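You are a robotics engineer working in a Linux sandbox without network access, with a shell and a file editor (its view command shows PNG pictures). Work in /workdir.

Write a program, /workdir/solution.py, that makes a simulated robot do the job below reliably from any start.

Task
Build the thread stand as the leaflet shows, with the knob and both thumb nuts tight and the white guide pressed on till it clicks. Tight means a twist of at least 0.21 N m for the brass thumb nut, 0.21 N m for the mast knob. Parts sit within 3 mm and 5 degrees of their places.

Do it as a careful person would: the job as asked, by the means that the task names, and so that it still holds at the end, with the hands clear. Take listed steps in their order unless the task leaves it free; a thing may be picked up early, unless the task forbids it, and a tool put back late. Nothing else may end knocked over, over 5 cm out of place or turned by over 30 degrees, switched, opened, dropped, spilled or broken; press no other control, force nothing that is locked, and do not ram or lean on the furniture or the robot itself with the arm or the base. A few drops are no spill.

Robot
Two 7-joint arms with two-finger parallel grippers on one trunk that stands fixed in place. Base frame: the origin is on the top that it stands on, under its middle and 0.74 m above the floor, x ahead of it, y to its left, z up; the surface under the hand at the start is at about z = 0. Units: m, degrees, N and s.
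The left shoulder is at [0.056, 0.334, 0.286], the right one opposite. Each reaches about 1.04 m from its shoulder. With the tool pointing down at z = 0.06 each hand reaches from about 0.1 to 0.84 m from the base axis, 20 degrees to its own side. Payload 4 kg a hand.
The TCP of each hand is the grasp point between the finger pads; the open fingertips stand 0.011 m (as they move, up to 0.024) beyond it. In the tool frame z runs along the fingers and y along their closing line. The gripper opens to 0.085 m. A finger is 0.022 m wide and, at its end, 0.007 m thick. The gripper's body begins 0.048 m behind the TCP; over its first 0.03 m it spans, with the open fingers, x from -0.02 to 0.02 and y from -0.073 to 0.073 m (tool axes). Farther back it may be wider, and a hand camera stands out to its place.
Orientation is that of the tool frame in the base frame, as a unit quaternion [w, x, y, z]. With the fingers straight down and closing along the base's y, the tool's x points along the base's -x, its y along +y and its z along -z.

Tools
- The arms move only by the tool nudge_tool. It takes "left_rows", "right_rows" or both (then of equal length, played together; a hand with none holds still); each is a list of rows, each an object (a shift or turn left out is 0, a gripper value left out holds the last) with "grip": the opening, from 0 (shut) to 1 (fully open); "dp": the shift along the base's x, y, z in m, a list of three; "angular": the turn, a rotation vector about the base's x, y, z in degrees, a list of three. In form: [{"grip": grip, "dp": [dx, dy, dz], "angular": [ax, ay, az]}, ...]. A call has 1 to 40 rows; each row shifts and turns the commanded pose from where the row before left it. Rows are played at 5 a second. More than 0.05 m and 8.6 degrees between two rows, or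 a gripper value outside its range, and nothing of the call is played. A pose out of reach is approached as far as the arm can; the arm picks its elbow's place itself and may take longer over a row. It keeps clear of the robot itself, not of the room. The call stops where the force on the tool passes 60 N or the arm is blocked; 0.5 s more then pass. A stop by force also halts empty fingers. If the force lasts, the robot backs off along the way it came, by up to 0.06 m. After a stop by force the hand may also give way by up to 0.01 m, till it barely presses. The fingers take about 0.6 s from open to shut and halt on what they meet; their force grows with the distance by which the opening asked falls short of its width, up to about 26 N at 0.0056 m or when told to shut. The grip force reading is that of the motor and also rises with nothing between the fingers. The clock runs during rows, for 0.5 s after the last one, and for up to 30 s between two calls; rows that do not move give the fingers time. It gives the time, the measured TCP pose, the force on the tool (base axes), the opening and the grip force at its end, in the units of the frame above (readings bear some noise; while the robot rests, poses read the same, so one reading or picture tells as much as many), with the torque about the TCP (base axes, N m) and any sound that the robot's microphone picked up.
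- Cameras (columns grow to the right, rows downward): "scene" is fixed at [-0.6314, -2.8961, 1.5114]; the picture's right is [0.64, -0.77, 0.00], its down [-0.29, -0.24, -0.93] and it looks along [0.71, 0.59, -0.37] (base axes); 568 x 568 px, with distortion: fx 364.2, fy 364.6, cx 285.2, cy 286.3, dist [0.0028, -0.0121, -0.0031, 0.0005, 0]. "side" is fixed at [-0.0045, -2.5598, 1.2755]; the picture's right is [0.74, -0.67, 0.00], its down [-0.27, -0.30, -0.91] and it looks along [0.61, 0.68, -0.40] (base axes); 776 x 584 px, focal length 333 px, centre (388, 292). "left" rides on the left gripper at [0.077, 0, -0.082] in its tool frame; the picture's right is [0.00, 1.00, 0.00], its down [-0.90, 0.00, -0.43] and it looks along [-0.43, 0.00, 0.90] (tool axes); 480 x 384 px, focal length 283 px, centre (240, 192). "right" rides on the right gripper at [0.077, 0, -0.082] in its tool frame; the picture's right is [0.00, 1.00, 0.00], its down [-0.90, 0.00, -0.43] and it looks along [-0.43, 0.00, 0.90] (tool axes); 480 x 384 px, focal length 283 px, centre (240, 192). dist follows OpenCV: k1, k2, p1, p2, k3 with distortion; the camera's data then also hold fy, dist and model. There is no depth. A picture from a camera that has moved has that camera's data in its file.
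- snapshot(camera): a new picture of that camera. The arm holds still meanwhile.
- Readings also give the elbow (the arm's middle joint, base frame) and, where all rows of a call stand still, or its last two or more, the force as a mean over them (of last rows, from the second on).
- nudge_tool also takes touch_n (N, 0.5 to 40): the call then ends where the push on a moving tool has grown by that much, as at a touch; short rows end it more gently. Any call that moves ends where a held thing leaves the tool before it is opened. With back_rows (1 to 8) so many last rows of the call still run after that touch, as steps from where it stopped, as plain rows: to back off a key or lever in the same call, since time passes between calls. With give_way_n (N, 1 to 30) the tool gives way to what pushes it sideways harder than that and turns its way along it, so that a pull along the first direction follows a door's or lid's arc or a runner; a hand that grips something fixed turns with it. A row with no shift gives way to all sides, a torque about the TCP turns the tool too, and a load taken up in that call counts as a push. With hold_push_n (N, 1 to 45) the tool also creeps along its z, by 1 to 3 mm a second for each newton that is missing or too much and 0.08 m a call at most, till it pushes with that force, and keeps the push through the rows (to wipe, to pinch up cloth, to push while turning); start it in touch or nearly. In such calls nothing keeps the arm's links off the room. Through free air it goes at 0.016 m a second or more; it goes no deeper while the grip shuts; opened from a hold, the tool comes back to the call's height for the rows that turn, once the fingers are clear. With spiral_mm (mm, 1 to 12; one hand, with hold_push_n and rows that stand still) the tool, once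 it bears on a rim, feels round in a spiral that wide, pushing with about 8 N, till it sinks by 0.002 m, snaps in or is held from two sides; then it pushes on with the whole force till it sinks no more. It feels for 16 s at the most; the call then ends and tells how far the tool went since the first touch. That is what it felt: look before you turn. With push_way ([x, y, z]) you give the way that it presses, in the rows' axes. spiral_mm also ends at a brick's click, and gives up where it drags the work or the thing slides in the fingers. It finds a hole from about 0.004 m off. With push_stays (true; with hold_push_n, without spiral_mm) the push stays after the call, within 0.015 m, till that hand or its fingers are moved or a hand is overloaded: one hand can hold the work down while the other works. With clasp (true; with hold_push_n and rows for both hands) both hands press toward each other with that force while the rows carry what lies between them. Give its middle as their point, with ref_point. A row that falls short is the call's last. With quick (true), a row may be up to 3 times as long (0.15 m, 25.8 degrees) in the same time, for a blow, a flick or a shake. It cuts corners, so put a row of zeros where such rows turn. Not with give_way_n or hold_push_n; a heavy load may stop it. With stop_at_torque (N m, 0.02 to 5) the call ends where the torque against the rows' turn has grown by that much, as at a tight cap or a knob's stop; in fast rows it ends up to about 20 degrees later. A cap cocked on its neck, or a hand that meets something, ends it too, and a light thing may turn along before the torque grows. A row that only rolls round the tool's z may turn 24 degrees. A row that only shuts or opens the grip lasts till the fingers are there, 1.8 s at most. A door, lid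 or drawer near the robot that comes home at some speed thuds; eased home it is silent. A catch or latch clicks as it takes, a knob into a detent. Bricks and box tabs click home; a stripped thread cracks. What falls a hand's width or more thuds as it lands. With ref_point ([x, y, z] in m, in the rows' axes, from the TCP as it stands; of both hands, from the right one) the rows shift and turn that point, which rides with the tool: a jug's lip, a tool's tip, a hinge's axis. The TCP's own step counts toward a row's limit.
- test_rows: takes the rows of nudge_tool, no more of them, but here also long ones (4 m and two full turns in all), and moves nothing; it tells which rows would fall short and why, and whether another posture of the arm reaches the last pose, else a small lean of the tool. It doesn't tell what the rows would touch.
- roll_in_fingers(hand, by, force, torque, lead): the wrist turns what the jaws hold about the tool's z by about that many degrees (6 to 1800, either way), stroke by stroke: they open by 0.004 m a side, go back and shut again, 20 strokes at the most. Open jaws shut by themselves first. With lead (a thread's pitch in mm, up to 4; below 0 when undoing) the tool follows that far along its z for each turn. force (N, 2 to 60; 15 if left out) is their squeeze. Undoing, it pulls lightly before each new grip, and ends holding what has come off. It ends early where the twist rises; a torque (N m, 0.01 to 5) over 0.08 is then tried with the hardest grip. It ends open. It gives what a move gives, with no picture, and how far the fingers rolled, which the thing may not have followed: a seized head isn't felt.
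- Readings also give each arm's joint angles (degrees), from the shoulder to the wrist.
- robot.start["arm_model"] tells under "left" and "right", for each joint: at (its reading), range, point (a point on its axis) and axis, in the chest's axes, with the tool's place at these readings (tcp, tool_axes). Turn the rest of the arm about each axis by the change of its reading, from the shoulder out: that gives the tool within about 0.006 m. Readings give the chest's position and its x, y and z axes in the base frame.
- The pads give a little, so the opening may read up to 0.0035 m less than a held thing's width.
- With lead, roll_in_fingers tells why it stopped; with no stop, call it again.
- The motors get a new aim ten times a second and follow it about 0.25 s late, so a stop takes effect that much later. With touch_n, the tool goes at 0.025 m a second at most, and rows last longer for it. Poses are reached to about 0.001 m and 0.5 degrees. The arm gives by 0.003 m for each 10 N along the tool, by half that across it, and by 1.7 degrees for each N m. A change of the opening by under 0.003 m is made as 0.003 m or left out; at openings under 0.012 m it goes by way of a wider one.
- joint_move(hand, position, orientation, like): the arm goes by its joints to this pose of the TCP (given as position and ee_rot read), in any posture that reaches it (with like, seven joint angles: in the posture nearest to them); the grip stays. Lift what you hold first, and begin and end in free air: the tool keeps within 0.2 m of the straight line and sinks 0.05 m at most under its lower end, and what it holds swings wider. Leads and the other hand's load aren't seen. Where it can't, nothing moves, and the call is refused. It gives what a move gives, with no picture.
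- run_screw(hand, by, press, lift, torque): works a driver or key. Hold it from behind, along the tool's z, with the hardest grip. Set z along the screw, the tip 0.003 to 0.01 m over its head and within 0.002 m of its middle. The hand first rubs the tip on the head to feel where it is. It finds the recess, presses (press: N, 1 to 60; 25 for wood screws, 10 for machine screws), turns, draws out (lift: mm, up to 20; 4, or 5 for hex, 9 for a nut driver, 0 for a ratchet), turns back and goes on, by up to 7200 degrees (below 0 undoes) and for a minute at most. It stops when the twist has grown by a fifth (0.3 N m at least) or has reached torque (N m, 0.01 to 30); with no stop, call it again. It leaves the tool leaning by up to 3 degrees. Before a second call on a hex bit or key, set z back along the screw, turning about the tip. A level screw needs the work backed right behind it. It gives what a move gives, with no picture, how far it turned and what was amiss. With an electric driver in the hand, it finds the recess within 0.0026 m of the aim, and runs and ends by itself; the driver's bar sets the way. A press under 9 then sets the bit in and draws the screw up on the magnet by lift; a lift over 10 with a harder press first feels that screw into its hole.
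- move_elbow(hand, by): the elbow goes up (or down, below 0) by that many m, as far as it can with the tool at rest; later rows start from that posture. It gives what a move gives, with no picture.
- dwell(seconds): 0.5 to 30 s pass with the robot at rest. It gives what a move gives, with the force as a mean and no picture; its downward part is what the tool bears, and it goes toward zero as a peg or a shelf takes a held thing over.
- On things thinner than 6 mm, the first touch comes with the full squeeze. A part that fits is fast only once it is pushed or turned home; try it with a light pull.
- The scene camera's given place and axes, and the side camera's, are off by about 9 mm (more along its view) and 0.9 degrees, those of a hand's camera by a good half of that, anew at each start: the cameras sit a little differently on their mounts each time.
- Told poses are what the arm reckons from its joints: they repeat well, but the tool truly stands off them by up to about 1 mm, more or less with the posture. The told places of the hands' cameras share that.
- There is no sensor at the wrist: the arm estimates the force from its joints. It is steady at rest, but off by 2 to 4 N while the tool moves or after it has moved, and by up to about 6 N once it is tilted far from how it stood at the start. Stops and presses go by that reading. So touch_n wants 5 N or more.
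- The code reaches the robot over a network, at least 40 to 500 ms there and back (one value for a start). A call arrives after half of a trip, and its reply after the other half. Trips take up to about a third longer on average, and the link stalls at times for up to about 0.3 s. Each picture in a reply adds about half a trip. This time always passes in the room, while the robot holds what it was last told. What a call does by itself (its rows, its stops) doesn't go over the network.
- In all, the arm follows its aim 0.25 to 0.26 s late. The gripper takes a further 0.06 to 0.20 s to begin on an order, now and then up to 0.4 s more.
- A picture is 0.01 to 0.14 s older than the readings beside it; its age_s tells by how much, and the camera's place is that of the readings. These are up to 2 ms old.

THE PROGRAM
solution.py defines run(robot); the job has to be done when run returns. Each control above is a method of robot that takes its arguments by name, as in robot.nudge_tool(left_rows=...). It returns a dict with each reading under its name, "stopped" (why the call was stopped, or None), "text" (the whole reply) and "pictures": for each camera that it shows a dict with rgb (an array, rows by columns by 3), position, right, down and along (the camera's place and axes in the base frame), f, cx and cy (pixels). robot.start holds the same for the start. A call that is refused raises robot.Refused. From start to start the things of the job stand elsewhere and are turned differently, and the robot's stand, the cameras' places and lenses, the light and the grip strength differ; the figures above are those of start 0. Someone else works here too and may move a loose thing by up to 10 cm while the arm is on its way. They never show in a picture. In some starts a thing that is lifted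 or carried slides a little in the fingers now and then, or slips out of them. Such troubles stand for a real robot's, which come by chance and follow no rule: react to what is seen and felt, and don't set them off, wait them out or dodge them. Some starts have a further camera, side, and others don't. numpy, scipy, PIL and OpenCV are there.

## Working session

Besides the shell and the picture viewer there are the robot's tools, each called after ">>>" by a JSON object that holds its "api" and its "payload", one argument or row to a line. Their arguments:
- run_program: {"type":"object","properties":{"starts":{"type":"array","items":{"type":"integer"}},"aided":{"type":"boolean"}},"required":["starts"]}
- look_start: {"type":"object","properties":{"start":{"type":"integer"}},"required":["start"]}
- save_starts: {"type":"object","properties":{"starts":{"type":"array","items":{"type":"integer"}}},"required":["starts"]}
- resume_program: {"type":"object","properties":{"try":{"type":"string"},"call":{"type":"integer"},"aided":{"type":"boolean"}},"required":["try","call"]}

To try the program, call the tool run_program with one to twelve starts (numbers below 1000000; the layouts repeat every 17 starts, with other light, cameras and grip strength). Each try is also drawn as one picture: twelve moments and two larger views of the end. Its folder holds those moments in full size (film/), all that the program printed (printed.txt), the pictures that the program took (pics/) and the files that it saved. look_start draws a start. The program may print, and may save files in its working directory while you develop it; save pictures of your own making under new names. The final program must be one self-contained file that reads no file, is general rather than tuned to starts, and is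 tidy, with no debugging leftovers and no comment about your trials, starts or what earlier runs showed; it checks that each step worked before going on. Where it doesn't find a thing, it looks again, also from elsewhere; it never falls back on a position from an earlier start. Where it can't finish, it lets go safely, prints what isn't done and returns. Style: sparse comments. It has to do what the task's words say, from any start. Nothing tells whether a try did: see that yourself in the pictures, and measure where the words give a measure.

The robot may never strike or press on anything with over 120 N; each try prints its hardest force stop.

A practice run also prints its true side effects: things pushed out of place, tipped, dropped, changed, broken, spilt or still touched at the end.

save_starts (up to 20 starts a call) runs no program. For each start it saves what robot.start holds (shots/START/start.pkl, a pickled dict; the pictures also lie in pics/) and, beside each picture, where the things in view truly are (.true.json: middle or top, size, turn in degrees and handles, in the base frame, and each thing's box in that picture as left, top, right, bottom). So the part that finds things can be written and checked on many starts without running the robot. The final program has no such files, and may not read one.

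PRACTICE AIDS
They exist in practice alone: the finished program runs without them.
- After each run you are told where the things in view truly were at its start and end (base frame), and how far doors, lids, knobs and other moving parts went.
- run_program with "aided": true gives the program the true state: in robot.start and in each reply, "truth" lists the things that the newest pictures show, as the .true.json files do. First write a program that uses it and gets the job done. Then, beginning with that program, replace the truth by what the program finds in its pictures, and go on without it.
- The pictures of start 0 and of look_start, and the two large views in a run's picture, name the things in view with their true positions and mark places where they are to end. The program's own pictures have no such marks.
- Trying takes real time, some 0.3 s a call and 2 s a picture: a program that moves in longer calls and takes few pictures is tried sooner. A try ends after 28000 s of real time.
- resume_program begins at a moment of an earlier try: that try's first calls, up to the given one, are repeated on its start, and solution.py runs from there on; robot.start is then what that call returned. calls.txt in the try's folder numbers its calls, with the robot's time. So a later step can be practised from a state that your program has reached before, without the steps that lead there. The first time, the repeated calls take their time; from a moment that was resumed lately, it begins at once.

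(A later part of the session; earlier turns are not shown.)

```bash
cd /workdir && cat src/a_head.py src/b_shapes.py src/c_parts.py src/e_arm.py
```

```text
"""Builds the thread stand: finds each part with the hand cameras, fits it, and checks it."""
import contextlib
import copy
import functools
import itertools

import cv2
import numpy as np
from scipy.spatial import ConvexHull
from scipy.spatial.transform import Rotation

MM = 1e-3
EX, EY, EZ = np.eye(3)
DOWN = np.diag([1.0, -1, -1])


class Trouble(Exception):
    """A step went wrong; it may be tried again."""


@contextlib.contextmanager
def reported():
    try:
        yield
    except Trouble as trouble:
        print(trouble)


# ---------------------------------------------------------------- geometry

def norm(v):
    return np.sqrt((np.asarray(v) ** 2).sum(-1))


def unit(v):
    return np.asarray(v) / (norm(v)[..., None] + 1e-12)


def turn(axis, degrees):
    return cv2.Rodrigues(unit(axis) * np.radians(degrees))[0]


def rotation_vector(R):
    return Rotation.from_matrix(R).as_rotvec(degrees=True)


def bearing(v):
    return np.degrees(np.arctan2(v[1], v[0]))


def angle(a, b):
    return np.degrees(np.arccos(np.clip(unit(a) @ unit(b), -1, 1)))


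def wrap(degrees, period=360):
    return (degrees + period / 2) % period - period / 2


def swing(a, b):
    """The least rotation that takes direction a to direction b."""
    axis = np.cross(a, b)
    if norm(axis) < 1e-9:
        axis = np.cross(a, EX if abs(a[0]) < 0.9 else EY)
    return turn(axis, angle(a, b))


def grid(*ticks):
    return np.stack(np.meshgrid(*ticks, indexing='ij'), -1).reshape(-1, len(ticks))


class Pose:
    def __init__(self, p=(0, 0, 0), R=np.eye(3)):
        self.p, self.R = np.array(p, float), np.array(R, float)

    def __mul__(self, other):
        return Pose(self.p + self.R @ other.p, self.R @ other.R)

    def __call__(self, points):
        return np.asarray(points) @ self.R.T + self.p

    @property
    def z(self):
        return self.R[:, 2]

    def inv(self):
        return Pose(-self.R.T @ self.p, self.R.T)

    def local(self, points):
        return (np.asarray(points) - self.p) @ self.R

    def shifted(self, d):
        return Pose(self.p + d, self.R)

    def up(self, dz):
        return self.shifted(dz * EZ)

    def turned(self, R, about):
        return Pose(about + R @ (self.p - about), R @ self.R)

    def degrees_to(self, other):
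        return np.degrees(np.arccos(np.clip(((self.R * other.R).sum() - 1) / 2, -1, 1)))

    def toward(self, other, share):
        w = rotation_vector(other.R @ self.R.T)
        return Pose(self.p + share * (other.p - self.p), turn(w, share * norm(w)) @ self.R)


def at(x, y, z, yaw=0):
    return Pose(np.array([x, y, z]) * MM, turn(EZ, yaw))


# ---------------------------------------------------------------- shapes (sizes in mm)

class Turned:
    """A solid of revolution; its profile (r, z) runs from the bottom outward, up and inward."""

    def __init__(self, profile, at=(0, 0, 0)):
        self.at = np.array(at) * MM
        self.profile = V = np.array(profile, float) * MM
        step = np.roll(V, -1, 0) - V
        self.normals = unit(np.c_[step[:, 1], -step[:, 0]])
        self.z0 = V[:, 1].min() - MM
        cells = np.round((V - [0, self.z0]) * 5000).astype(np.int32)
        self.grid = np.zeros(cells.max(0)[::-1] + 6, np.uint8)
        cv2.fillPoly(self.grid, [cells], 1)
        self.grid = cv2.erode(self.grid, np.ones((3, 3), np.uint8))

    def inside(self, P):
        P = P - self.at
        col = (np.hypot(P[..., 0], P[..., 1]) * 5000 + 0.5).astype(int)
        row = ((P[..., 2] - self.z0) * 5000 + 0.5).astype(int)
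        return self.grid[row.clip(0, len(self.grid) - 1), col.clip(0, self.grid.shape[1] - 1)] > 0

    def edges(self, eye, spacing):
        """Points, tangents and the normals of the faces on either side, for rims and limbs."""
        eye = eye - self.at
        out = []
        for k, (r, z) in enumerate(self.profile):
            before, after = self.normals[k - 1], self.normals[k]
            if r > 0:
                t = np.linspace(0, 2 * np.pi, max(12, int(2 * np.pi * r / spacing)), endpoint=False)
                e = np.c_[np.cos(t), np.sin(t), 0 * t]
                out.append((r * e + z * EZ, e[:, [1, 0, 2]] * [-1, 1, 0],
                            before[0] * e + before[1] * EZ, after[0] * e + after[1] * EZ))
            r2, z2 = self.profile[(k + 1) % len(self.profile)]
            count = int(np.hypot(r2 - r, z2 - z) / spacing)
            if after[0] < 0.05 or not count:
                continue
            cosine = (after[0] * r + after[1] * (z - eye[2])) / (after[0] * np.hypot(*eye[:2]) + 1e-9)
            for side in (-1, 1) if abs(cosine) < 1 else ():
                t = np.arctan2(eye[1], eye[0]) + side * np.arccos(cosine)
                e = np.array([np.cos(t), np.sin(t), 0])
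                a, b = r * e + z * EZ, r2 * e + z2 * EZ
                P = a + (np.arange(count)[:, None] + 0.5) / count * (b - a)
                n, lean = after[0] * e + after[1] * EZ, 0.01 * unit(eye - P)
                out.append((P, np.tile(unit(b - a), (count, 1)), n + lean, n - lean))
        P, T, A, B = map(np.vstack, zip(*out))
        return P + self.at, T, A, B

    def surface(self, spacing):
        out = []
        for a, b, n in zip(self.profile, np.roll(self.profile, -1, 0), self.normals):
            count = max(1, int(round(norm(b - a) / spacing)))
            for r, z in a + np.arange(count)[:, None] / count * (b - a) if max(a[0], b[0]) > 0 else ():
                t = np.linspace(0, 2 * np.pi, max(1, int(np.ceil(2 * np.pi * r / spacing))), endpoint=False)
                out.append(np.c_[r * np.cos(t), r * np.sin(t), z + 0 * t])
        return np.vstack(out) + self.at


class Block:
    """A box from z0 to z1 with edges of radius soft; hole is the half width and depth of a square one."""

    def __init__(self, half_x, half_y, z0, z1, hole=(0, 0), at=(0, 0), soft=0.3):
        self.mid = np.array([*at, (z0 + z1) / 2]) * MM
        self.half = np.array([half_x, half_y, (z1 - z0) / 2]) * MM
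        self.hole, self.soft = np.array(hole) * MM, soft * MM

    def inside(self, P):
        Q = P - self.mid
        hollow = (abs(Q[..., :2]) < self.hole[0]).all(-1) & (Q[..., 2] > self.half[2] - self.hole[1])
        return (norm(np.maximum(abs(Q) - self.half + self.soft, 0)) < self.soft - 0.2 * MM) & ~hollow

    def edges(self, eye, spacing):
        axes, lines = np.eye(3), []
        for k, s, t in itertools.product(range(3), (-1, 1), (-1, 1)):
            a, b = s * axes[k - 1], t * axes[k - 2]
            core = (a + b) * (self.half - self.soft)
            sight = eye - self.mid - core
            out = unit(a + b if (sight @ a) * (sight @ b) > 0 else abs(sight @ b) * a + abs(sight @ a) * b)
            lines.append((core + self.soft * out, axes[k], self.half[k] - 2 * self.soft, a, b))
        for a, b in ((EX, EY), (EY, EX), (-EX, EY), (-EY, EX)) if self.hole[0] else ():
            lines.append((a * self.hole[0] + self.half[2] * EZ, b, self.hole[0], EZ, -a))
        counts = [max(1, int(2 * line[2] / spacing)) for line in lines]
        mid, T, half, A, B = (np.repeat(column, counts, 0) for column in zip(*lines))
        along = np.concatenate([(2 * np.arange(n) + 1) / n - 1 for n in counts]) * half
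        return self.mid + mid + along[:, None] * T, T, A, B

    def surface(self, spacing):
        Q = grid(*[np.linspace(-1, 1, 1 + int(np.ceil(2 * h / spacing))) for h in self.half])
        return self.mid + Q[abs(Q).max(1) > 0.999] * self.half


class Boxes:
    """Boxes given as x0, x1, y0, y1, z0, z1 and, perhaps, the radius of their edges along z."""

    def __init__(self, boxes):
        spans = np.array([box[:6] for box in boxes]).reshape(-1, 3, 2) * MM
        self.round = np.array([sum(box[6:]) for box in boxes]) * MM
        self.mid, half = spans.mean(2), np.ptp(spans, axis=2) / 2
        self.corners = self.mid[:, None] + grid((-1, 1), (-1, 1), (-1, 1)) * half[:, None]
        self.core = half - self.round[:, None] * [1, 1, 0]

    def gaps(self, P):
        x, y, z = np.maximum(abs(P.T[:, :, None] - self.mid.T[:, None]) - self.core.T[:, None], 0)
        return np.sqrt((np.maximum(np.sqrt(x * x + y * y) - self.round, 0) ** 2 + z * z).min(1))


class Shape:
    def __init__(self, *solids, spacing=3):
        self.solids = solids
        skins = [s.surface(spacing * MM) for s in solids]
        self.skin = np.vstack(skins)
        self.spans = np.array([(P.min(0), P.max(0)) for P in skins])
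        self.hull = self.skin[ConvexHull(self.skin).vertices]
        self.height = self.skin[:, 2].max()
        self.middle = (self.skin.min(0) + self.skin.max(0)) / 2
        self.radius = norm(self.skin - self.middle).max()
        self.bounds = Boxes([np.c_[self.skin.min(0), self.skin.max(0)].ravel() / MM])

    def inside(self, P):
        return np.any([s.inside(P) for s in self.solids], 0)

    def hides(self, P, eye):
        """Which of the points lie behind this shape as seen from eye."""
        way = unit(eye - P) + 1e-9
        ends = (self.spans[:, :, None] - P) / way
        firsts, lasts = ends.min(1).max(2).clip(0.8 * MM), np.minimum(ends.max(1).min(2), norm(eye - P))
        hidden = np.zeros(len(P), bool)
        for k in np.nonzero((firsts < lasts).any(1))[0]:
            hit = firsts[k] < lasts[k]
            steps = firsts[k, hit, None] + (lasts - firsts)[k, hit, None] * (np.arange(16) / 16) ** 1.6
            hidden[hit] |= self.solids[k].inside(P[hit, None] + steps[..., None] * way[hit, None]).any(1)
        return hidden

    def outline(self, eye, spacing):
        """The edges seen from eye: points, tangents, and outward normals (zero on inner creases)."""
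        P, T, A, B = map(np.vstack, zip(*[s.edges(eye, spacing) for s in self.solids]))
        front_a, front_b = ((eye - P) * A).sum(1) > 0, ((eye - P) * B).sum(1) > 0
        rim = front_a != front_b
        keep = (rim | (front_a & front_b & ((A * B).sum(1) < 0.75))) & (P[:, 2] > -MM)
        P, T, N = P[keep], T[keep], (unit(A + B) * rim[:, None])[keep]
        seen = ~self.hides(P, eye)
        return P[seen], T[seen], N[seen]


def rod(r, z0, z1, at=(0, 0, 0)):
    return Turned([(0, z0), (r, z0), (r, z1), (0, z1)], at)


def ring(inner, outer, z0, z1, at=(0, 0, 0)):
    return Turned([(inner, z0), (outer, z0), (outer, z1), (inner, z1)], at)


# ---------------------------------------------------------------- the kit

class Kind:
    """A kind of part; the pads may close on it at the heights in holds.

    tint bounds log(red / green), log(blue / green) and log(green), all against the board's wood.
    rests are the tilts at which it lies still, asides those at which it may be put down (from a small
    one it rocks upright). turns is its symmetry (0: round)."""

    def __init__(self, name, shape, tint=None, holds=(), rests=(0,), asides=(0,), turns=0, screwed=False):
        self.name, self.shape, self.turns, self.rests, self.screwed = name, shape, turns, rests, screwed
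        self.tint, self.holds, self.width = np.array(tint), np.array(holds) * MM, np.ptp(shape.skin[:, 1])
        self.asides, self.leans = asides, () if turns else (14, 35) if shape.radius < 0.02 else (14,)
        self.rolls, self.lengthwise = not turns and max(rests) > 0, EX if turns == 2 else EZ

    def attitudes(self, tilt, yaw=None):
        """The ways in which it may be turned at this tilt; with yaw, only those along that line."""
        yaws = (yaw, yaw + 180) if yaw is not None else range(0, 360 if tilt % 180 else 1, 45 if tilt in self.leans else 15)
        return [turn(EZ, yaw) @ turn(EY, tilt) for yaw in yaws]


class Thing:
    """Something on the bench. It has a seat once it is built in; while it is lost it has no pose, only haunts."""

    def __init__(self, kind, pose=None, leaning=False, racked=False):
        self.kind, self.shape, self.pose, self.leaning, self.racked = kind, kind.shape, pose, leaning, racked
        self.views, self.score, self.seat, self.haunts = [], 0, None, []

    def become(self, other):
        vars(self).update(vars(other))

    def leave(self):
        self.haunts = self.haunts[-1:] + [Thing(self.kind, self.pose, self.leaning, self.racked)]
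        self.racked = False

    def lose(self):
        self.leave()
        self.pose = None

    @property
    def middle(self):
        return self.pose(self.shape.middle)


def grey(darkest, brightest):
    return (-0.25, -0.04), (0.12, 0.42), (darkest, brightest)


ANY = (-5, 5)
GREEN = (-0.7, -0.15), (-0.02, 0.32), ANY
CONE = Shape(Turned([(19, 0), (29, 0), (29, 5.5), (28.6, 5.6), (20.2, 99), (11, 100.5), (11, 112), (7.5, 112), (7.5, 90)]))
GUIDE = Kind('china guide', Shape(Turned([(3.8, 0), (9, 0), (9, 11.6), (6.4, 15.2), (6.4, 16.2), (9, 19.5), (9, 23.9),
                                          (0, 23.9), (0, 12), (3, 12)])), grey(-0.3, 5), [11], (0, 90, 180), (0, 90))
DISC = Kind('tension disc', Shape(Turned([(4, 0), (15, 0.9), (15, 3.5), (4, 4.4)])), grey(-1, 5), [2.5])
SPRING = Kind('tension spring', Shape(ring(4.5, 6.6, 0, 17.8)), grey(-5, -0.5), [13, 9], (0, 90), (0, 90))
NUT = Kind('brass thumb nut', Shape(Turned([(2.7, 0), (7, 0), (7, 4), (13.6, 4), (13.6, 14), (2.7, 14)])),
           ((-0.22, 0.25), (-1.1, -0.19), ANY), [10], (0, 90, 180), (0, 22, 90), screwed=True)
PAD = Kind('cork pad', Shape(ring(4.4, 29, 0, 9.6)), ((0.055, 0.17), (-0.26, -0.07), ANY), [6], asides=(0, 20))
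HOLDER = Kind('cone holder', Shape(Turned([(4.2, 0), (18.3, 0), (14.3, 40), (10.4, 41), (10.4, 54), (4.2, 54)])),
              ((-0.25, 0.05), (0.03, 0.45), (-5, -0.7)), [49, 28], (0, 96, 180), (0, 96))
PURPLE = Kind('purple yarn cone', CONE, ((0, 0.45), (0.65, 1.3), ANY), [66, 80], (0, 95), (0, 95))
ORANGE = Kind('orange yarn cone', CONE, ((0.35, 0.85), (-1.4, -0.5), ANY), [66, 80], (0, 95), (0, 95))
GREEN_MAST = Kind('green mast', Shape(Block(5, 5, 0, 20), Block(9, 9, 20, 130, hole=(5.6, 20))),
                  GREEN, [110, 70], [90], [90], turns=4)
SILVER_MAST = Kind('silver mast', Shape(Block(5, 5, 0, 20), Block(9, 9, 20, 120), Block(5, 5, 120, 128), rod(2.5, 128, 138)),
                   ((-0.25, 0.06), (-0.03, 0.42), (-0.9, 5)), [104, 70], [90], [90], turns=4)
GUIDE_ARM = Kind('guide arm', Shape(Block(57, 11, 0, 10, hole=(5.7, 11)), *[ring(4.5, 11, 1, 9, (x, 0, 0)) for x in (-66, 66)]),
                 GREEN, [6], turns=2)
KNOB = Kind('mast knob', Shape(Turned([(2.5, 0), (7.7, 0), (7.7, 11), (13.7, 11), (13.7, 22.5), (12.2, 24), (0, 24),
                                       (0, 10), (2.5, 10)])),
            ((0.4, 1.6), (0.15, 0.6), ANY), [19], (0, 62, 90, 180), (0, 12, 62, 90), screwed=True)

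LEAD = 1.0 * MM
BOARD_TOP = 9 * MM
PLATE = Block(105, 75, -9, 13, soft=2)
POSTS = [solid for x in (-66, 66) for solid in
         (rod(9, 13, 23.8, (x, -52, 0)), rod(3, 23.8, 59, (x, -52, 0)), rod(4, 13, 89, (x, 32, 0)))]
POSTS += [rod(7, 13, 24, (0, -52, 0)), rod(3, 24, 35, (0, -52, 0)), Block(13, 13, 13, 37, (5.5, 20), (0, 32))]
BASE = Kind('base', Shape(PLATE, *POSTS, spacing=4))
BARE_PLATE = Shape(PLATE, spacing=20)
LEAFLET = Kind('leaflet', Shape(*[Block(214, half, z0, z1, at=(0, y)) for y, half, z0, z1 in
                                  ((0, 155, -8, 1), (-10, 125, -40, -8), (-22, 90, -85, -40), (-37, 55, -140, -85))], spacing=10))
RACK = Kind('rack', Shape(*[Block(14, 14, 0, 21, at=(x, -110)) for x in (-345, 345)],
                          *[Block(4, 22, 0, 8, at=(x, -122)) for x in (-35, 35)],
                          *[rod(*size, (s * x, -32, 0)) for size in ((7, 0, 10), (3, 10, 17))
                            for s in (-1, 1) for x in (155, 217, 275)]))
STOOLS = Kind('stools', Shape(*[Block(90, 100, -9, 110, at=(x, 415)) for x in (-650, 375)], spacing=10))

# Where the board holds the parts that come racked, from the middle of the base.
RACKED = [(DISC, at(s * x, -32, 10)) for s in (-1, 1) for x in (155, 217)]
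RACKED += [(SPRING, at(x, -32, 10)) for x in (-275, 275)]
RACKED += [(GREEN_MAST, at(-345, -110, 1)), (SILVER_MAST, at(345, -110, 1)), (GUIDE_ARM, at(0, -122, 8))]
LOOSE = [PURPLE, ORANGE, KNOB, HOLDER, HOLDER, NUT, NUT, PAD, PAD, GUIDE]

# The leaflet's steps: the part, its place on the base, and the height (mm) of the post or socket that it goes on.
SIDES = (-66, 66)
STEPS = [(GUIDE, at(0, -52, 24), 35)]
STEPS += [(DISC, at(x, -52, z), 59) for x in SIDES for z in (24, 28.4)]
STEPS += [(kind, at(x, -52, z), 59) for kind, z in ((SPRING, 32.8), (NUT, 50.8)) for x in SIDES]
STEPS += [(kind, at(x, 32, z), 89) for kind, z in ((PAD, 13.6), (HOLDER, 23.8)) for x in SIDES]
STEPS += [(PURPLE, at(-66, 32, 23.8), 89), (ORANGE, at(66, 32, 23.8), 89)]
STEPS += [(GREEN_MAST, at(0, 32, 17.8), 37.5), (SILVER_MAST, at(0, 32, 127.8), 147.8)]
STEPS += [(GUIDE_ARM, at(0, 32, 248), 266), (KNOB, at(0, 32, 258), 265)]


# ---------------------------------------------------------------- the arms

UPPER_ARM, FOREARM, HAND = 0.4208, 0.3143, 0.3095
LIMITS = np.array([(-160, 160), (-50, 118), (14, 143), (-165, 165), (8, 114), (-166, 166)])
FULL_OPENING = 0.085
STROKE = 130  # degrees of roll either way in screwing
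GIVE = 0.3 * MM  # per newton along the tool
LENS = Pose((0.077, 0, -0.082), turn(EY, -25.5) @ turn(EZ, 90))
HAND_BODY = [(-22, 22, -38, 38, -80, -48), (-41, 41, -41, 41, -110, -80, 36), (-46, 46, -46, 46, -350, -110, 44),
             (55, 100, -16, 16, -112, -74), (30, 80, -47, 47, -168, -112, 15), (-60, -30, -18, 18, -122, -84)]


def fingertip(width):
    """How far the fingertips stand beyond the TCP."""
    return np.sqrt(0.0575 ** 2 - (width / 2 - 0.0055) ** 2) - 0.033


def fingers(width, opening):
    """Boxes (mm) round the fingers as they go between width and opening."""
    tip, back, a, b = fingertip(width) / MM, fingertip(opening) / MM, width / 2 / MM, opening / 2 / MM
    one = [(-11, 11, a, b + 7.5, back - 38, tip), (-9, 9, a, b + 14, back - 38, tip - 9),
           (-15, 15, a, b + 34, back - 54, tip - 36), (-20, 20, a / 2, b / 3 + 60, -80, tip - 54)]
    return one + [(x0, x1, -y1, -y0, z0, z1) for x0, x1, y0, y1, z0, z1 in one]


def rolls(pose, degrees, step=23.5):
    count = int(abs(degrees) / step) + 1
    return [pose * at(0, 0, 0, degrees * (k + 1) / count) for k in range(count)]


class Arm:
    def __init__(self, robot, hand):
        self.robot, self.hand = robot, hand
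        points = np.array(robot.start['arm_model'][hand]['point']) + robot.start['chest position']
        self.shoulder = np.r_[points[0, :2], points[1, 2]]
        self.side = 1 if hand == 'left' else -1
        self.mount = Pose()
        self.wood = np.zeros(3)
        self.heard = ''
        self.read(robot.start)
        self.aim = self.pose

    def read(self, reply):
        w, x, y, z = reply[self.hand + '_ee_rot']
        self.pose = Pose(reply[self.hand + '_position'], Rotation.from_quat([x, y, z, w]).as_matrix())
        self.width = reply[self.hand + '_gripper_width']
        self.force = np.array(reply[self.hand + '_force'])
        self.joints = np.array(reply[self.hand + '_joint angles'])
        self.heard += str(reply.get('heard') or '')
        self.reply = reply
        return reply

    def posture(self, pose):
        """The elbow-up angles that come nearest to pose: swing, lean, elbow and the wrist's three."""
        wrist = pose.p - HAND * pose.z - self.shoulder
        d = np.clip(norm(wrist), 0.15, UPPER_ARM + FOREARM - 1e-4)
        elbow = np.degrees(np.arccos((d * d - UPPER_ARM ** 2 - FOREARM ** 2) / (2 * UPPER_ARM * FOREARM)))
        rise = np.degrees(np.arccos((UPPER_ARM ** 2 + d * d - FOREARM ** 2) / (2 * UPPER_ARM * d)))
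        lean = angle(wrist, EZ) - rise
        M = (turn(EZ, bearing(wrist)) @ turn(EY, lean + elbow)).T @ pose.R
        return np.array([bearing(wrist), lean, elbow, bearing(M[:, 2]), angle(M[:, 2], EZ),
                         bearing([M[2, 0], -M[2, 1]])])

    def reaches(self, pose):
        q = self.posture(pose)
        return bool(((q > LIMITS[:, 0]) & (q < LIMITS[:, 1])).all())

    def frames(self, q):
        """The tool's pose, the elbow and the wrist in posture q."""
        upper = turn(EZ, q[0]) @ turn(EY, q[1])
        lower = upper @ turn(EY, q[2])
        R = lower @ turn(EZ, q[3]) @ turn(EY, q[4]) @ turn(EZ, q[5] + 180)
        elbow = self.shoulder + UPPER_ARM * upper[:, 2]
        wrist = elbow + FOREARM * lower[:, 2]
        return Pose(wrist + HAND * R[:, 2], R), elbow, wrist

    def present_posture(self):
        q = self.posture(self.aim)
        q[5] += 360 * round((self.side * self.joints[6] - q[5]) / 360)
        return q

    @property
    def roll(self):
        return self.present_posture()[5]

    def play(self, poses, opening=None, then=None, **options):
        """Leads the commanded pose through poses, one row each; tells why it stopped, if it did.

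        The fingers go to opening in the first row, and to then in the last."""
        rows = [{'dp': (b.p - a.p).tolist(), 'angular': rotation_vector(b.R @ a.R.T).tolist()}
                for a, b in zip([self.aim, *poses], poses)]
        for row, width in ((rows[0], opening), (rows[-1], then)):
            if width is not None:
                row['grip'] = float(min(1, width / FULL_OPENING))
        for first in range(0, len(rows), 40):
            try:
                stopped = self.read(self.robot.nudge_tool(**{self.hand + '_rows': rows[first:first + 40]}, **options))['stopped']
            except self.robot.Refused as refusal:
                self.aim = poses[first - 1] if first else self.aim
                raise Trouble(f'a move was refused: {refusal}')
            if stopped:
                self.aim = self.pose
                if 'touch_n' in options and len(poses) > 1:
                    way = unit(poses[-1].p - poses[-2].p)
                    self.aim = poses[-1].shifted(way * (way @ (self.pose.p - poses[-1].p)))
                return stopped
        self.aim = self.pose.up(-GIVE * self.force[2]) if 'hold_push_n' in options else poses[-1]

    def line(self, goal, step=0.04, degrees=8, **options):
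        count = int(max(norm(goal.p - self.aim.p) / step, self.aim.degrees_to(goal) / degrees)) + 1
        return self.play([self.aim.toward(goal, (k + 1) / count) for k in range(count)], **options)

    def retrace(self, way):
        """Goes back to the start of a way that could not be followed to its end."""
        reached = np.argmin([norm(pose.p - self.aim.p) + pose.degrees_to(self.aim) * 2 * MM for pose in way])
        self.line(way[reached])
        self.reckon()
        self.play([self.aim.toward(way[reached], 0.5), *way[reached::-1]])
        self.reckon()

    def grip(self, opening):
        self.play([self.aim], opening)

    def push(self, newtons, rows=6, **options):
        self.play([self.aim] * rows, hold_push_n=newtons, push_way=[0, 0, -1], **options)

    def reckon(self):
        """In free air the commanded pose is near the measured one; tells by how much it was thought to differ."""
        off = norm(self.pose.p - self.aim.p) + self.pose.degrees_to(self.aim) * 2 * MM
        self.aim = self.aim.toward(self.pose, 0.3 if off < 2.5 * MM else 1)
        return off

    def swing_to(self, goal):
        """Goes to goal by the joints, into the elbow-up posture."""
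        q = self.posture(goal)
        like = [-self.side * q[0], q[1], 0, q[2], self.side * q[3], q[4], self.side * q[5]]
        x, y, z, w = Rotation.from_matrix(goal.R).as_quat().tolist()
        try:
            self.read(self.robot.joint_move(hand=self.hand, position=goal.p.tolist(), orientation=[w, x, y, z],
                                            like=[float(a) for a in like]))
        except self.robot.Refused:
            return False
        self.aim = self.pose if self.reply['stopped'] else goal
        return not self.reply['stopped']

    def look(self):
        self.shot = self.robot.snapshot(camera=self.hand)
        return View(self.shot['pictures'][self.hand], self)
```

```bash
cd /workdir && cat src/j_keep.py src/k_handle.py src/l_build.py
```

```text
# ---------------------------------------------------------------- keeping track of the parts

class Keeper(Scout):
    def arm_for(self, point):
        return self.arms['left' if self.bench.board.local(point)[0] > -0.05 else 'right']

    def take_stock(self):
        bench = self.bench
        bench.parts = [Thing(kind, bench.board * place, racked=True) for kind, place in RACKED]
        bench.parts += [Thing(kind) for kind in LOOSE]
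        hints = [hint for kind in dict.fromkeys(LOOSE) for hint in self.recognise(kind, self.views)]
        for thing in bench.parts:
            if not thing.pose:
                with reported():
                    self.seek(thing, hints)

    def recognise(self, kind, views):
        """Gives the lost parts of a kind the places where the views show one; returns the unsure finds."""
        bench = self.bench
        kin, others, hints = [t for t in bench.parts if t.kind is kind], bench.things(), []
        finds = [bench.revisit(haunt, views[-1], others) for t in kin if not t.pose for haunt in t.haunts]
        for found in sorted(finds + bench.search(kind, views, others), key=lambda f: -f.score):
            lost = [t for t in kin if not t.pose]
            if lost and all(norm(found.middle - t.middle) > 0.8 * kind.width for t in kin + hints if t.pose):
                if found.score > SURE:
                    lost[0].become(found)
                elif found.score > 0.25:
                    hints.append(found)
        return hints

    def seek(self, thing, hints=()):
        """Looks for a lost part: where it seemed to be, round its last place, then all over the bench."""
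        board, kind = self.bench.board, thing.kind
        looks = [(hint.middle, 0.22, None) for hint in hints if hint.kind is kind][:3]
        looks += [(haunt.middle * [1, 1, 0], 0.33, side) for side in (-45, 135) for haunt in thing.haunts[:2]]
        looks += [(board([u, v, 0]), 0.36, side) for side in (-45, 135, 45)
                  for u in (-0.42, -0.15, 0.1, 0.35) for v in (0.09, -0.15)]
        tried = []
        while looks and not thing.pose:
            target, distance, heading = looks.pop(0)
            arm = self.arm_for(target)
            view = self.look_at(arm, target, distance, heading) or self.look_at(self.other(arm), target, distance, heading)
            for hint in self.recognise(kind, [view])[:2] if view and distance > 0.25 else ():
                if all(norm(hint.middle - place) > 0.02 for place in tried):
                    tried.append(hint.middle)
                    looks.insert(0, (hint.middle, 0.22, None))
            if view and distance < 0.25:
                self.recognise(kind, [view])
        if not thing.pose:
            raise Trouble(f'the {kind.name} is not to be found')

    def watch(self, view, *but):
        """Notices loose parts that have been moved; tells whether any has."""
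        bench, moved = self.bench, False
        for thing in bench.parts:
            if not thing.pose or thing.seat or thing.racked or thing in but:
                continue
            kind, others = thing.kind, bench.things(thing)
            if (view.outline(kind.shape, thing.pose, others)[3] > 0.7 and view.cover(kind, thing.pose, 0.2)[0] < 0.2
                    and view.slide(kind.shape, thing.pose, others, 0.15)[0] < 0.4):
                thing.lose()
                moved = True
            for found in bench.search(kind, [view], bench.things())[:1] if thing.pose and kind.shape is CONE else ():
                if found.score > SURE:
                    thing.become(found)
                    moved = True
        for kind in {thing.kind for thing in bench.parts if not thing.pose}:
            self.recognise(kind, [view])
        return moved

    def check(self, thing, view):
        """Brings a part's pose up to date from a near view; tells whether the view leaves no doubt."""
        kind, others = thing.kind, self.bench.things(thing)
        if thing.racked:
            found = self.bench.revisit(thing, view, others)
            if found.score > SURE - 0.1:
                thing.pose = found.pose
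                return True
        fits = self.bench.examine(thing, view)
        if fits[0].score < SURE - 0.05:
            thing.lose()
            self.recognise(kind, [view])
            return False
        moved = norm(fits[0].middle - thing.middle) > 0.012
        thing.become(fits[0])
        rivals = [f for f in fits if f.score > thing.score - 0.08 and angle(f.pose.z, thing.pose.z) > 7]
        either_way = kind.turns == 4 and right_way_round(kind.shape, thing.pose, thing.views, others)[0] < 0.35
        return not (moved or rivals or either_way or thing.leaning)

    def inspect(self, thing):
        """Makes sure of how a part lies and of what is round it; returns the arm that looked."""
        heading, slant, sure = None, 0, False
        for _ in range(5):
            if not thing.pose:
                self.seek(thing)
                heading, slant = None, 0
            arm, place = self.arm_for(thing.middle), thing.middle
            look = place, 0.18 + np.ptp(thing.pose(thing.shape.hull), axis=0).max() / 2, heading, slant
            view = self.look_at(arm, *look) or self.look_at(self.other(arm), *look)
            if not view:
                raise Trouble(f'no view of the {thing.kind.name}')
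            self.watch(view, thing)
            sure = self.check(thing, view) or slant and thing.pose and norm(thing.middle - place) < 8 * MM
            for cone in [t for t in self.bench.parts if t.shape is CONE and not t.pose and t is not thing]:
                self.seek(cone)
            if sure:
                return view.arm
            heading, slant = bearing(view.tool.R[:, 1]) + 90 - 90 * np.sign(view.arm.roll), -15
        raise Trouble(f'the {thing.kind.name} is not to be made out')


# ---------------------------------------------------------------- taking and putting

class Handler(Keeper):
    def plan(self, thing, goal, arm, clearance, *but):
        """Rather than fit a part with a steeply tilted hand, stands it up nearby first."""
        spaces, kind = [self.space(a, thing, *but) for a in (arm, self.other(arm))], thing.kind
        standing, lying = ([tilt for tilt in kind.asides if (tilt < 45) == up] for up in (True, False))
        return (goal and plan_move(spaces, kind, thing.pose, goal, 30, clearance)
                or plan_aside(spaces, thing, goal, standing, 30, clearance)
                or goal and plan_move(spaces, kind, thing.pose, goal, 135, clearance)
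                or plan_aside(spaces, thing, goal, lying, 135, clearance))

    def fetch(self, thing, goal):
        """Takes up a part on its way to goal, or else the part that is in its way; tells where that goes next."""
        arm = self.inspect(thing)
        near = [t for t in self.bench.parts if t.pose and not t.seat and t is not thing and norm(t.middle - thing.middle) < 0.22]
        near.sort(key=lambda t: norm((t.middle - thing.middle)[:2]) - t.middle[2])
        for clearance in (ROOMY, TIGHT):
            plan = self.plan(thing, goal, arm, clearance)
            if plan:
                self.take(thing, plan)
                return plan.goal
            for other in near[:4] if goal and self.plan(thing, goal, arm, clearance, *near[:4]) else ():
                if self.plan(thing, goal, arm, clearance, other) and self.plan(other, None, arm, clearance):
                    return self.fetch(other, None)
        plan = plan_rescue([self.space(a, thing) for a in (arm, self.other(arm))], thing)
        if plan:
            self.take(thing, plan)
            return plan.goal
        self.drag(thing, arm)
        raise Trouble(f'the {thing.kind.name} lay where it could not be taken')

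    def poise(self, arm, top):
        """Brings the shut fingertips just over a point."""
        grasp = grasps(GUIDE)[0][1].moved_to(Pose((0, 0, fingertip(0) + 8 * MM), DOWN))
        _, pose, _ = easiest(self.space(arm), spins(GUIDE, Pose(top)), grasp, hand_boxes(0), ROOMY, 0.03, arm.present_posture())
        if not pose:
            raise Trouble(f'no room for the {arm.hand} fingertips')
        self.travel(arm, (pose * grasp.tool).up(0.02), 0)
        arm.line(pose * grasp.tool)

    def drag(self, thing, arm):
        """Draws a part away from what hems it in, with the fingertips pressed lightly on its top."""
        bench, skin = self.bench, thing.pose(thing.shape.skin)
        ways = np.array([turn(EZ, yaw) @ EX for yaw in range(0, 360, 30)])
        around = skin + 0.015 * ways[:, None] + 2 * MM * EZ
        blocked = sum((t.shape.inside(t.pose.local(around)) for t in bench.things(thing)), bench.floor(around) > around[..., 2])
        away = -unit(blocked.mean(1) @ ways + 0.01 * thing.middle * [1, 1, 0])
        self.poise(arm, [*thing.middle[:2], skin[:, 2].max()])
        arm.push(7, 8)
        arm.line(arm.aim.shifted(0.025 * away), 3 * MM, hold_push_n=7)
        self.withdraw(arm, 0.04)
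        thing.pose = thing.pose.shifted(0.025 * away)
        thing.lose()

    def pinpoint(self, thing, view):
        """A part's pose from just before the fingers."""
        kind, others = thing.kind, self.bench.things(thing)
        views = [view] + [v for v in thing.views[:2] if v.arm is view.arm or thing.leaning]
        if thing.racked:
            pose = fit(kind.shape, thing.pose, views, (1.5, 1.5, 0.5), (0.7, 0.7, 2), others=others)
        else:
            pose = self.bench.refine(kind, thing.pose, views, others, thing.leaning)
        if not kind.turns:
            pose = Pose(pose.p, swing(thing.pose.z, pose.z) @ thing.pose.R)
        if (norm(pose(kind.shape.middle) - thing.middle) > 5 * MM or pose.degrees_to(thing.pose) > 7
                or likeness(kind, pose, [view], others) < 0.3):
            raise Trouble(f'the {kind.name} is not where it was')
        return pose

    def take(self, thing, plan):
        arm, grasp = plan.arm, plan.grasp
        grasp.mishaps += 1
        self.travel(arm, plan.standoff, grasp.opening)
        view = self.look(arm)
        if self.watch(view, thing):
            raise Trouble('something has been moved')
        pose = self.pinpoint(thing, view)
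        pick, thing.pose = pose * thing.pose.inv() * plan.pick, pose
        arm.play([pick.shifted(-back * pick.z) for back in np.linspace(grasp.back - 4 * MM, 0, 12)], touch_n=9)
        if norm(arm.pose.p - pick.p) > 3.5 * MM:
            self.withdraw(arm, grasp.back)
            raise Trouble(f'the fingers met something by the {thing.kind.name}')
        arm.grip(0)
        if not -6 * MM < arm.width - grasp.width < 3 * MM:
            self.withdraw(arm, grasp.back, grasp.opening)
            thing.lose()
            raise Trouble(f'the grip on the {thing.kind.name} is amiss')
        self.load = Load(arm, thing, grasp)
        self.load.hold = self.load.hold.shifted(arm.pose.local(pick.p) * [1, 0, 1])
        thing.leave()
        on_post = norm((thing.middle - plan.goal.pose.p)[:2]) < 0.01
        if arm.line(arm.aim.up(0.03 + on_post * plan.goal.rise), 0.01) or self.load.slipped():
            raise Trouble(f'the {thing.kind.name} did not come up')
        grasp.mishaps -= 1

    def withdraw(self, arm, back, opening=None):
        if opening:
            arm.grip(opening)
        arm.line(arm.aim.shifted(-back * arm.aim.z), 0.015)
        arm.reckon()

    def let_go(self, pose):
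        """Opens the fingers on a part that is then to lie at pose, and looks at it from a little way back."""
        load, self.load = self.load, None
        load.thing.pose, load.thing.leaning, load.thing.views = pose, False, []
        self.withdraw(load.arm, load.grasp.back, load.grasp.loose)
        return self.look(load.arm)

    def hover(self, goal):
        """Brings the load over goal and sees how it sits in the hand; returns the view and the part's pose for letting go."""
        load = self.load
        arm, kind = load.arm, load.thing.kind
        for _ in range(3):
            hold = load.hold
            _, pose = release_for(self.space(arm), kind, load.grasp.moved_to(hold.inv()), goal, arm.present_posture())
            if not pose:
                break
            self.travel(arm, pose.up(goal.pose.p[2] + goal.rise + HOVER - pose.p[2]) * hold.inv())
            view = self.look(arm)
            if load.slipped():
                break
            load.hold = fit_held(kind.shape, hold, view)
            load.thing.pose = arm.pose * load.hold
            if norm(load.hold.inv().p - hold.inv().p) < 3 * MM and load.hold.degrees_to(hold) < 4:
                return view, pose
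        raise Trouble(f'the {kind.name} cannot be put down as it is held')

    def lower(self, tool, left):
        """Lowers the tool till it is at that pose or meets something, most gently with that far left to go."""
        arm = self.load.arm
        heights = [arm.aim.p[2] - tool.p[2] - MM]
        while heights[-1] > 0:
            heights.append(max(0, heights[-1] - (1.5 if abs(heights[-1] - left) < 6 * MM else 4) * MM))
        arm.play([tool.up(h) for h in heights], touch_n=7)
        if self.load.slipped():
            raise Trouble(f'the {self.load.thing.kind.name} slipped out')
        return arm.pose.p[2] - tool.p[2]

    def set_down(self, goal):
        thing = self.load.thing
        view, pose = self.hover(goal)
        if self.watch(view, thing):
            raise Trouble('something has been moved')
        self.lower(pose * self.load.hold.inv(), 0)
        if angle(pose.z, EZ) < 45:
            pose = pose.turned(swing(pose.z, EZ), pose.p)
        self.check(thing, self.let_go(self.bench.settled(thing.shape, pose)))

    def recover(self):
        """Frees the hands after a trouble: what one still holds is put down."""
        load = self.load
        for attempt in range(3):
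            if not self.load or load.slipped():
                break
            with reported():
                load.arm.line(load.arm.aim.up(0.02), 0.01)
                load.arm.reckon()
                grasp, space = load.grasp.moved_to(load.hold.inv()), self.space(load.arm)
                goals = (goal for tilt in load.thing.kind.asides for goal in resting_places(self.bench, load.thing, tilt)
                         if release_for(space, load.thing.kind, grasp, goal, load.arm.present_posture())[1])
                for goal in itertools.islice(goals, attempt, attempt + 1):
                    self.set_down(goal)
        if self.load:
            if not load.slipped():
                load.arm.line(Pose([*load.arm.aim.p[:2], 0.03], load.arm.aim.R), 0.005, touch_n=6)
            load.thing.pose, self.load = load.arm.pose * load.hold, None
            load.thing.lose()
            self.withdraw(load.arm, 0.03, load.grasp.opening)


# ---------------------------------------------------------------- screwing

class Screwing:
    """Turns a load that bears on its stud by strokes of the wrist; the TCP is at seat once it is down."""

    def __init__(self, load, space, seat):
        self.load, self.arm, self.seat, self.turned = load, load.arm, seat, 0
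        self.low, self.high = (self.free_roll(space, sign) for sign in (-1, 1))

    def free_roll(self, space, sign):
        *q, roll = self.arm.present_posture()
        while sign * roll < STROKE and space.room([*q, roll + 10 * sign], self.load.grasp.letting_go) > 2 * MM:
            roll += 10 * sign
        return np.clip(roll, -STROKE, STROKE)

    def turn(self, degrees, step, **options):
        start = self.arm.roll
        stopped = self.arm.play(rolls(self.arm.aim, degrees, step), **options)
        self.turned += self.arm.roll - start
        return bool(stopped)

    def stroke(self, start, degrees, step=23.5, sink=0, **options):
        """Takes a new grip at this roll of the wrist and turns; tells whether the twist stopped it."""
        aim = self.arm.aim
        upright = Pose([*self.seat[:2], max(aim.p[2] - sink, self.seat[2])], swing(aim.z, -EZ) @ aim.R)
        back = rolls(upright, start - self.arm.roll)
        self.arm.play([aim, upright, *back, back[-1]], self.load.grasp.loose, 0)
        if self.load.slipped():
            raise Trouble(f'the {self.load.thing.kind.name} has come off')
        return self.turn(degrees, step, **options)

    def holds(self, torque, degrees=42):
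        return self.stroke(min(self.arm.roll, self.high - degrees), degrees, 3, stop_at_torque=torque)

    def tighten(self, torque):
        """Whether the load holds against this twist, both before and after some last hard turns."""
        if not self.holds(torque):
            return False
        for _ in range(3):
            if self.holds(0.5, 30):
                break
        return all(self.holds(torque) for _ in range(1 if self.turned > 2200 else 2))

    def run(self):
        """Tells whether the load is on and tight; one that jams at once is undone again."""
        span = self.high - self.low
        sink = LEAD * span / 360
        self.arm.push(5, 4)
        self.turn(max(0, self.high - self.arm.roll), 15, hold_push_n=5, stop_at_torque=0.45)
        self.arm.line(self.arm.pose)
        torque = 0.28
        while not (self.stroke(self.low, span, sink=sink, stop_at_torque=torque) and self.tighten(torque)):
            if self.turned > 4200 or span < 60:
                return False
            torque = 0.28 if self.turned < 3000 else 0.23
        if self.turned > 1400:
            return True
        for _ in range(int(self.turned / max(span, 45)) + 2):
            self.stroke(self.high, -span, sink=-sink)
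        return False


# ---------------------------------------------------------------- building

class Builder(Handler):
    def __init__(self, robot):
        super().__init__(robot)
        self.built = []

    def true_place(self, view, goal):
        """The shift from where goal is thought to be to where this view shows it."""
        bench = self.bench
        plate = fit(BARE_PLATE, bench.base.pose, [view], (1, 1, 0.5), (0.05, 0.05, 0.2), others=bench.things(bench.base))
        top = goal.pose.up(goal.rise).p
        shift = plate(bench.base.pose.local(top)) - top
        for mast in [t for t in self.built if t.kind.turns == 4][-1:]:
            seed = mast.pose.shifted(shift)
            seen = fit(mast.shape, seed, [view], (0.7, 0.7, 0.5), (0.5, 0.5, 1), others=bench.things(mast))
            shift = seen(mast.pose.local(top)) - top
        return shift * [1, 1, 0]

    def insert(self, goal):
        """Puts the load on its post or into its socket; a nut or the knob is screwed tight."""
        load = self.load
        arm, kind = load.arm, load.thing.kind
        for last_try in (False, False, True):
            view, pose = self.hover(goal)
            if kind.screwed and (angle(load.hold.z, -EZ) > 5 or abs(load.hold(kind.shape.middle)[0]) > 3 * MM):
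                raise Trouble(f'the {kind.name} has slid in the fingers')
            pose = pose.shifted(self.true_place(view, goal))
            depth = goal.pose.p[2] + goal.rise - pose.p[2]
            tool = pose * load.hold.inv()
            left = self.lower(tool, depth)
            if kind.screwed:
                if abs(left - depth) < 6 * MM and Screwing(load, self.space(arm), np.r_[pose.p[:2], tool.p[2]]).run():
                    return
            else:
                for spiral in (left > depth - 5 * MM, True):
                    if arm.pose.p[2] - tool.p[2] > 3 * MM:
                        arm.push(10, 8, **{'spiral_mm': 4} if spiral else {})
                *aside, left = arm.pose.p - tool.p
                if norm(aside) < 5.5 * MM and left < max(3 * MM, depth - (0.006 if last_try and kind.turns == 4 else 0.012)):
                    return
            arm.line(arm.aim.up(tool.p[2] + depth + HOVER - arm.aim.p[2]), 0.005)
            arm.reckon()
        raise Trouble(f'the {kind.name} does not go on')

    def press(self, thing):
        """Presses the guide down with the shut fingertips till it clicks."""
        for arm in sorted(self.arms.values(), key=lambda a: norm(a.pose.p - thing.middle)) * 2:
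            if not self.clicked():
                with reported():
                    self.poise(arm, thing.pose.up(thing.shape.height).p)
                    for newtons in (6, 22, 32, 44):
                        if not self.clicked():
                            arm.push(newtons, 8)
                    self.withdraw(arm, 0.04)
        if not self.clicked():
            raise Trouble('the guide has not clicked')

    def clicked(self):
        return any(sound in arm.heard for arm in self.arms.values() for sound in ('snap', 'click'))

    def views_round(self, view, thing, slant):
        """This view and then, as they are asked for, views of the part from other sides."""
        yield view
        for side in (-45, 45, 135):
            yield from filter(None, [self.look_at(view.arm, thing.middle, 0.2, side, slant)])

    def seat_in(self, view, thing, goal):
        """By what margin the view shows the part on its post (one from above tells less), and how high over its place."""
        others, best = self.bench.things(thing), (-1, 0)
        least = 0.48 if angle(view.camera.p - thing.middle, EZ) < 38 else 0.22 if thing.kind is SPRING else 0.33
        for rise in np.arange(0, goal.rise + 2 * MM, 1.5 * MM):
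            pose = fit(thing.shape, goal.pose.up(rise), [view], (1, 1, 0.7), (1, 1, 1), others=others, reaches=(2, 1.5))
            score = likeness(thing.kind, pose, [view], others) - 0.1 * (rise > 2.5 * MM)
            best = max(best, (score - least, pose.p[2] - goal.pose.p[2]))
        return best

    def confirm(self, thing, view, goal):
        """Makes sure from pictures that the part is down on its place."""
        readings = []
        for view in self.views_round(view, thing, -30):
            readings.append(self.seat_in(view, thing, goal))
            if readings[-1][0] > 0 and readings[-1][1] < 3.3 * MM:
                return
        margin, rise = max(readings)
        thing.pose, thing.racked = goal.pose.up(rise), True
        if margin <= 0:
            thing.lose()
        raise Trouble(f'the {thing.kind.name} is not down on its place')

    def skew(self, view, beam):
        """By how many degrees the guide arm is turned from its place."""
        place, others = self.bench.base.pose * beam.seat, self.bench.things(beam)
        for view in self.views_round(view, beam, 15):
            poses = [fit(beam.shape, place * at(0, 0, 0, yaw), [view], (2, 2, 1), (1, 1, 4), others=others, reaches=(5, 3, 2, 1.5))
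                     for yaw in range(-12, 13, 3)]
            score, yaw = max((likeness(beam.kind, pose, [view], others), bearing(place.R.T @ pose.R[:, 0])) for pose in poses)
            if score > 0.35:
                return yaw
        raise Trouble('the guide arm is not to be made out')

    def square(self, view, grasp):
        """Tightening the knob twists the masts in their play; this turns them back, by the knob."""
        arm, beam = view.arm, next(t for t in self.built if t.kind is GUIDE_ARM)
        for _ in range(6):
            above = view.tool
            skew = self.skew(view, beam)
            if abs(skew) < 1.5:
                return
            self.travel(arm, above, grasp.loose)
            arm.line(above.up(-grasp.back), 0.01)
            arm.grip(0)
            arm.play(rolls(arm.aim, skew, 1), stop_at_torque=0.22)
            self.withdraw(arm, grasp.back, grasp.loose)
            view = self.look(arm)
        raise Trouble('the guide arm stands askew')

    def put_on(self, kind, goal):
        """Brings a part of this kind to goal, by way of a resting place if need be; returns it, its grasp and a view of it."""
        for _ in range(12):
            free = [t for t in self.bench.parts if t.kind is kind and not t.seat]
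            thing = min(free, key=lambda t: norm(t.middle - goal.pose.p) if t.pose else 0)
            try:
                step = self.fetch(thing, goal)
                if step is not goal:
                    self.set_down(step)
                    continue
                grasp = self.load.grasp
                self.insert(goal)
                view = self.let_go(goal.pose)
                self.confirm(thing, view, goal)
                return thing, grasp, view
            except Trouble as trouble:
                print(trouble)
                self.recover()
                if not thing.pose and thing.haunts and norm((thing.haunts[-1].middle - goal.pose.p)[:2]) < 0.02:
                    thing.haunts += goal.haunts(kind)
        raise Trouble(f'the {kind.name} could not be fitted')

    def build_in(self, kind, place, entry):
        thing, grasp, view = self.put_on(kind, Goal(kind.shape, self.bench.base.pose * place, BOARD_TOP + entry * MM))
        thing.seat = place
        if kind is GUIDE:
            self.press(thing)
        if kind is KNOB:
            self.square(view, grasp)
        self.built.append(thing)

    def build(self):
        for step in STEPS[len(self.built):]:
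            self.build_in(*step)

    def clear_off(self):
        for arm in self.arms.values():
            try:
                self.travel(arm, PARKED[arm.hand], FULL_OPENING)
            except Trouble:
                self.withdraw(arm, 0.1)


def run(robot):
    builder = Builder(robot)
    try:
        builder.get_bearings()
        builder.take_stock()
        builder.build()
        print('The thread stand is built.')
    except Trouble as trouble:
        print(f'Stopped: {trouble}. Not done:', ', '.join(step[0].name for step in STEPS[len(builder.built):]))
    builder.clear_off()
```

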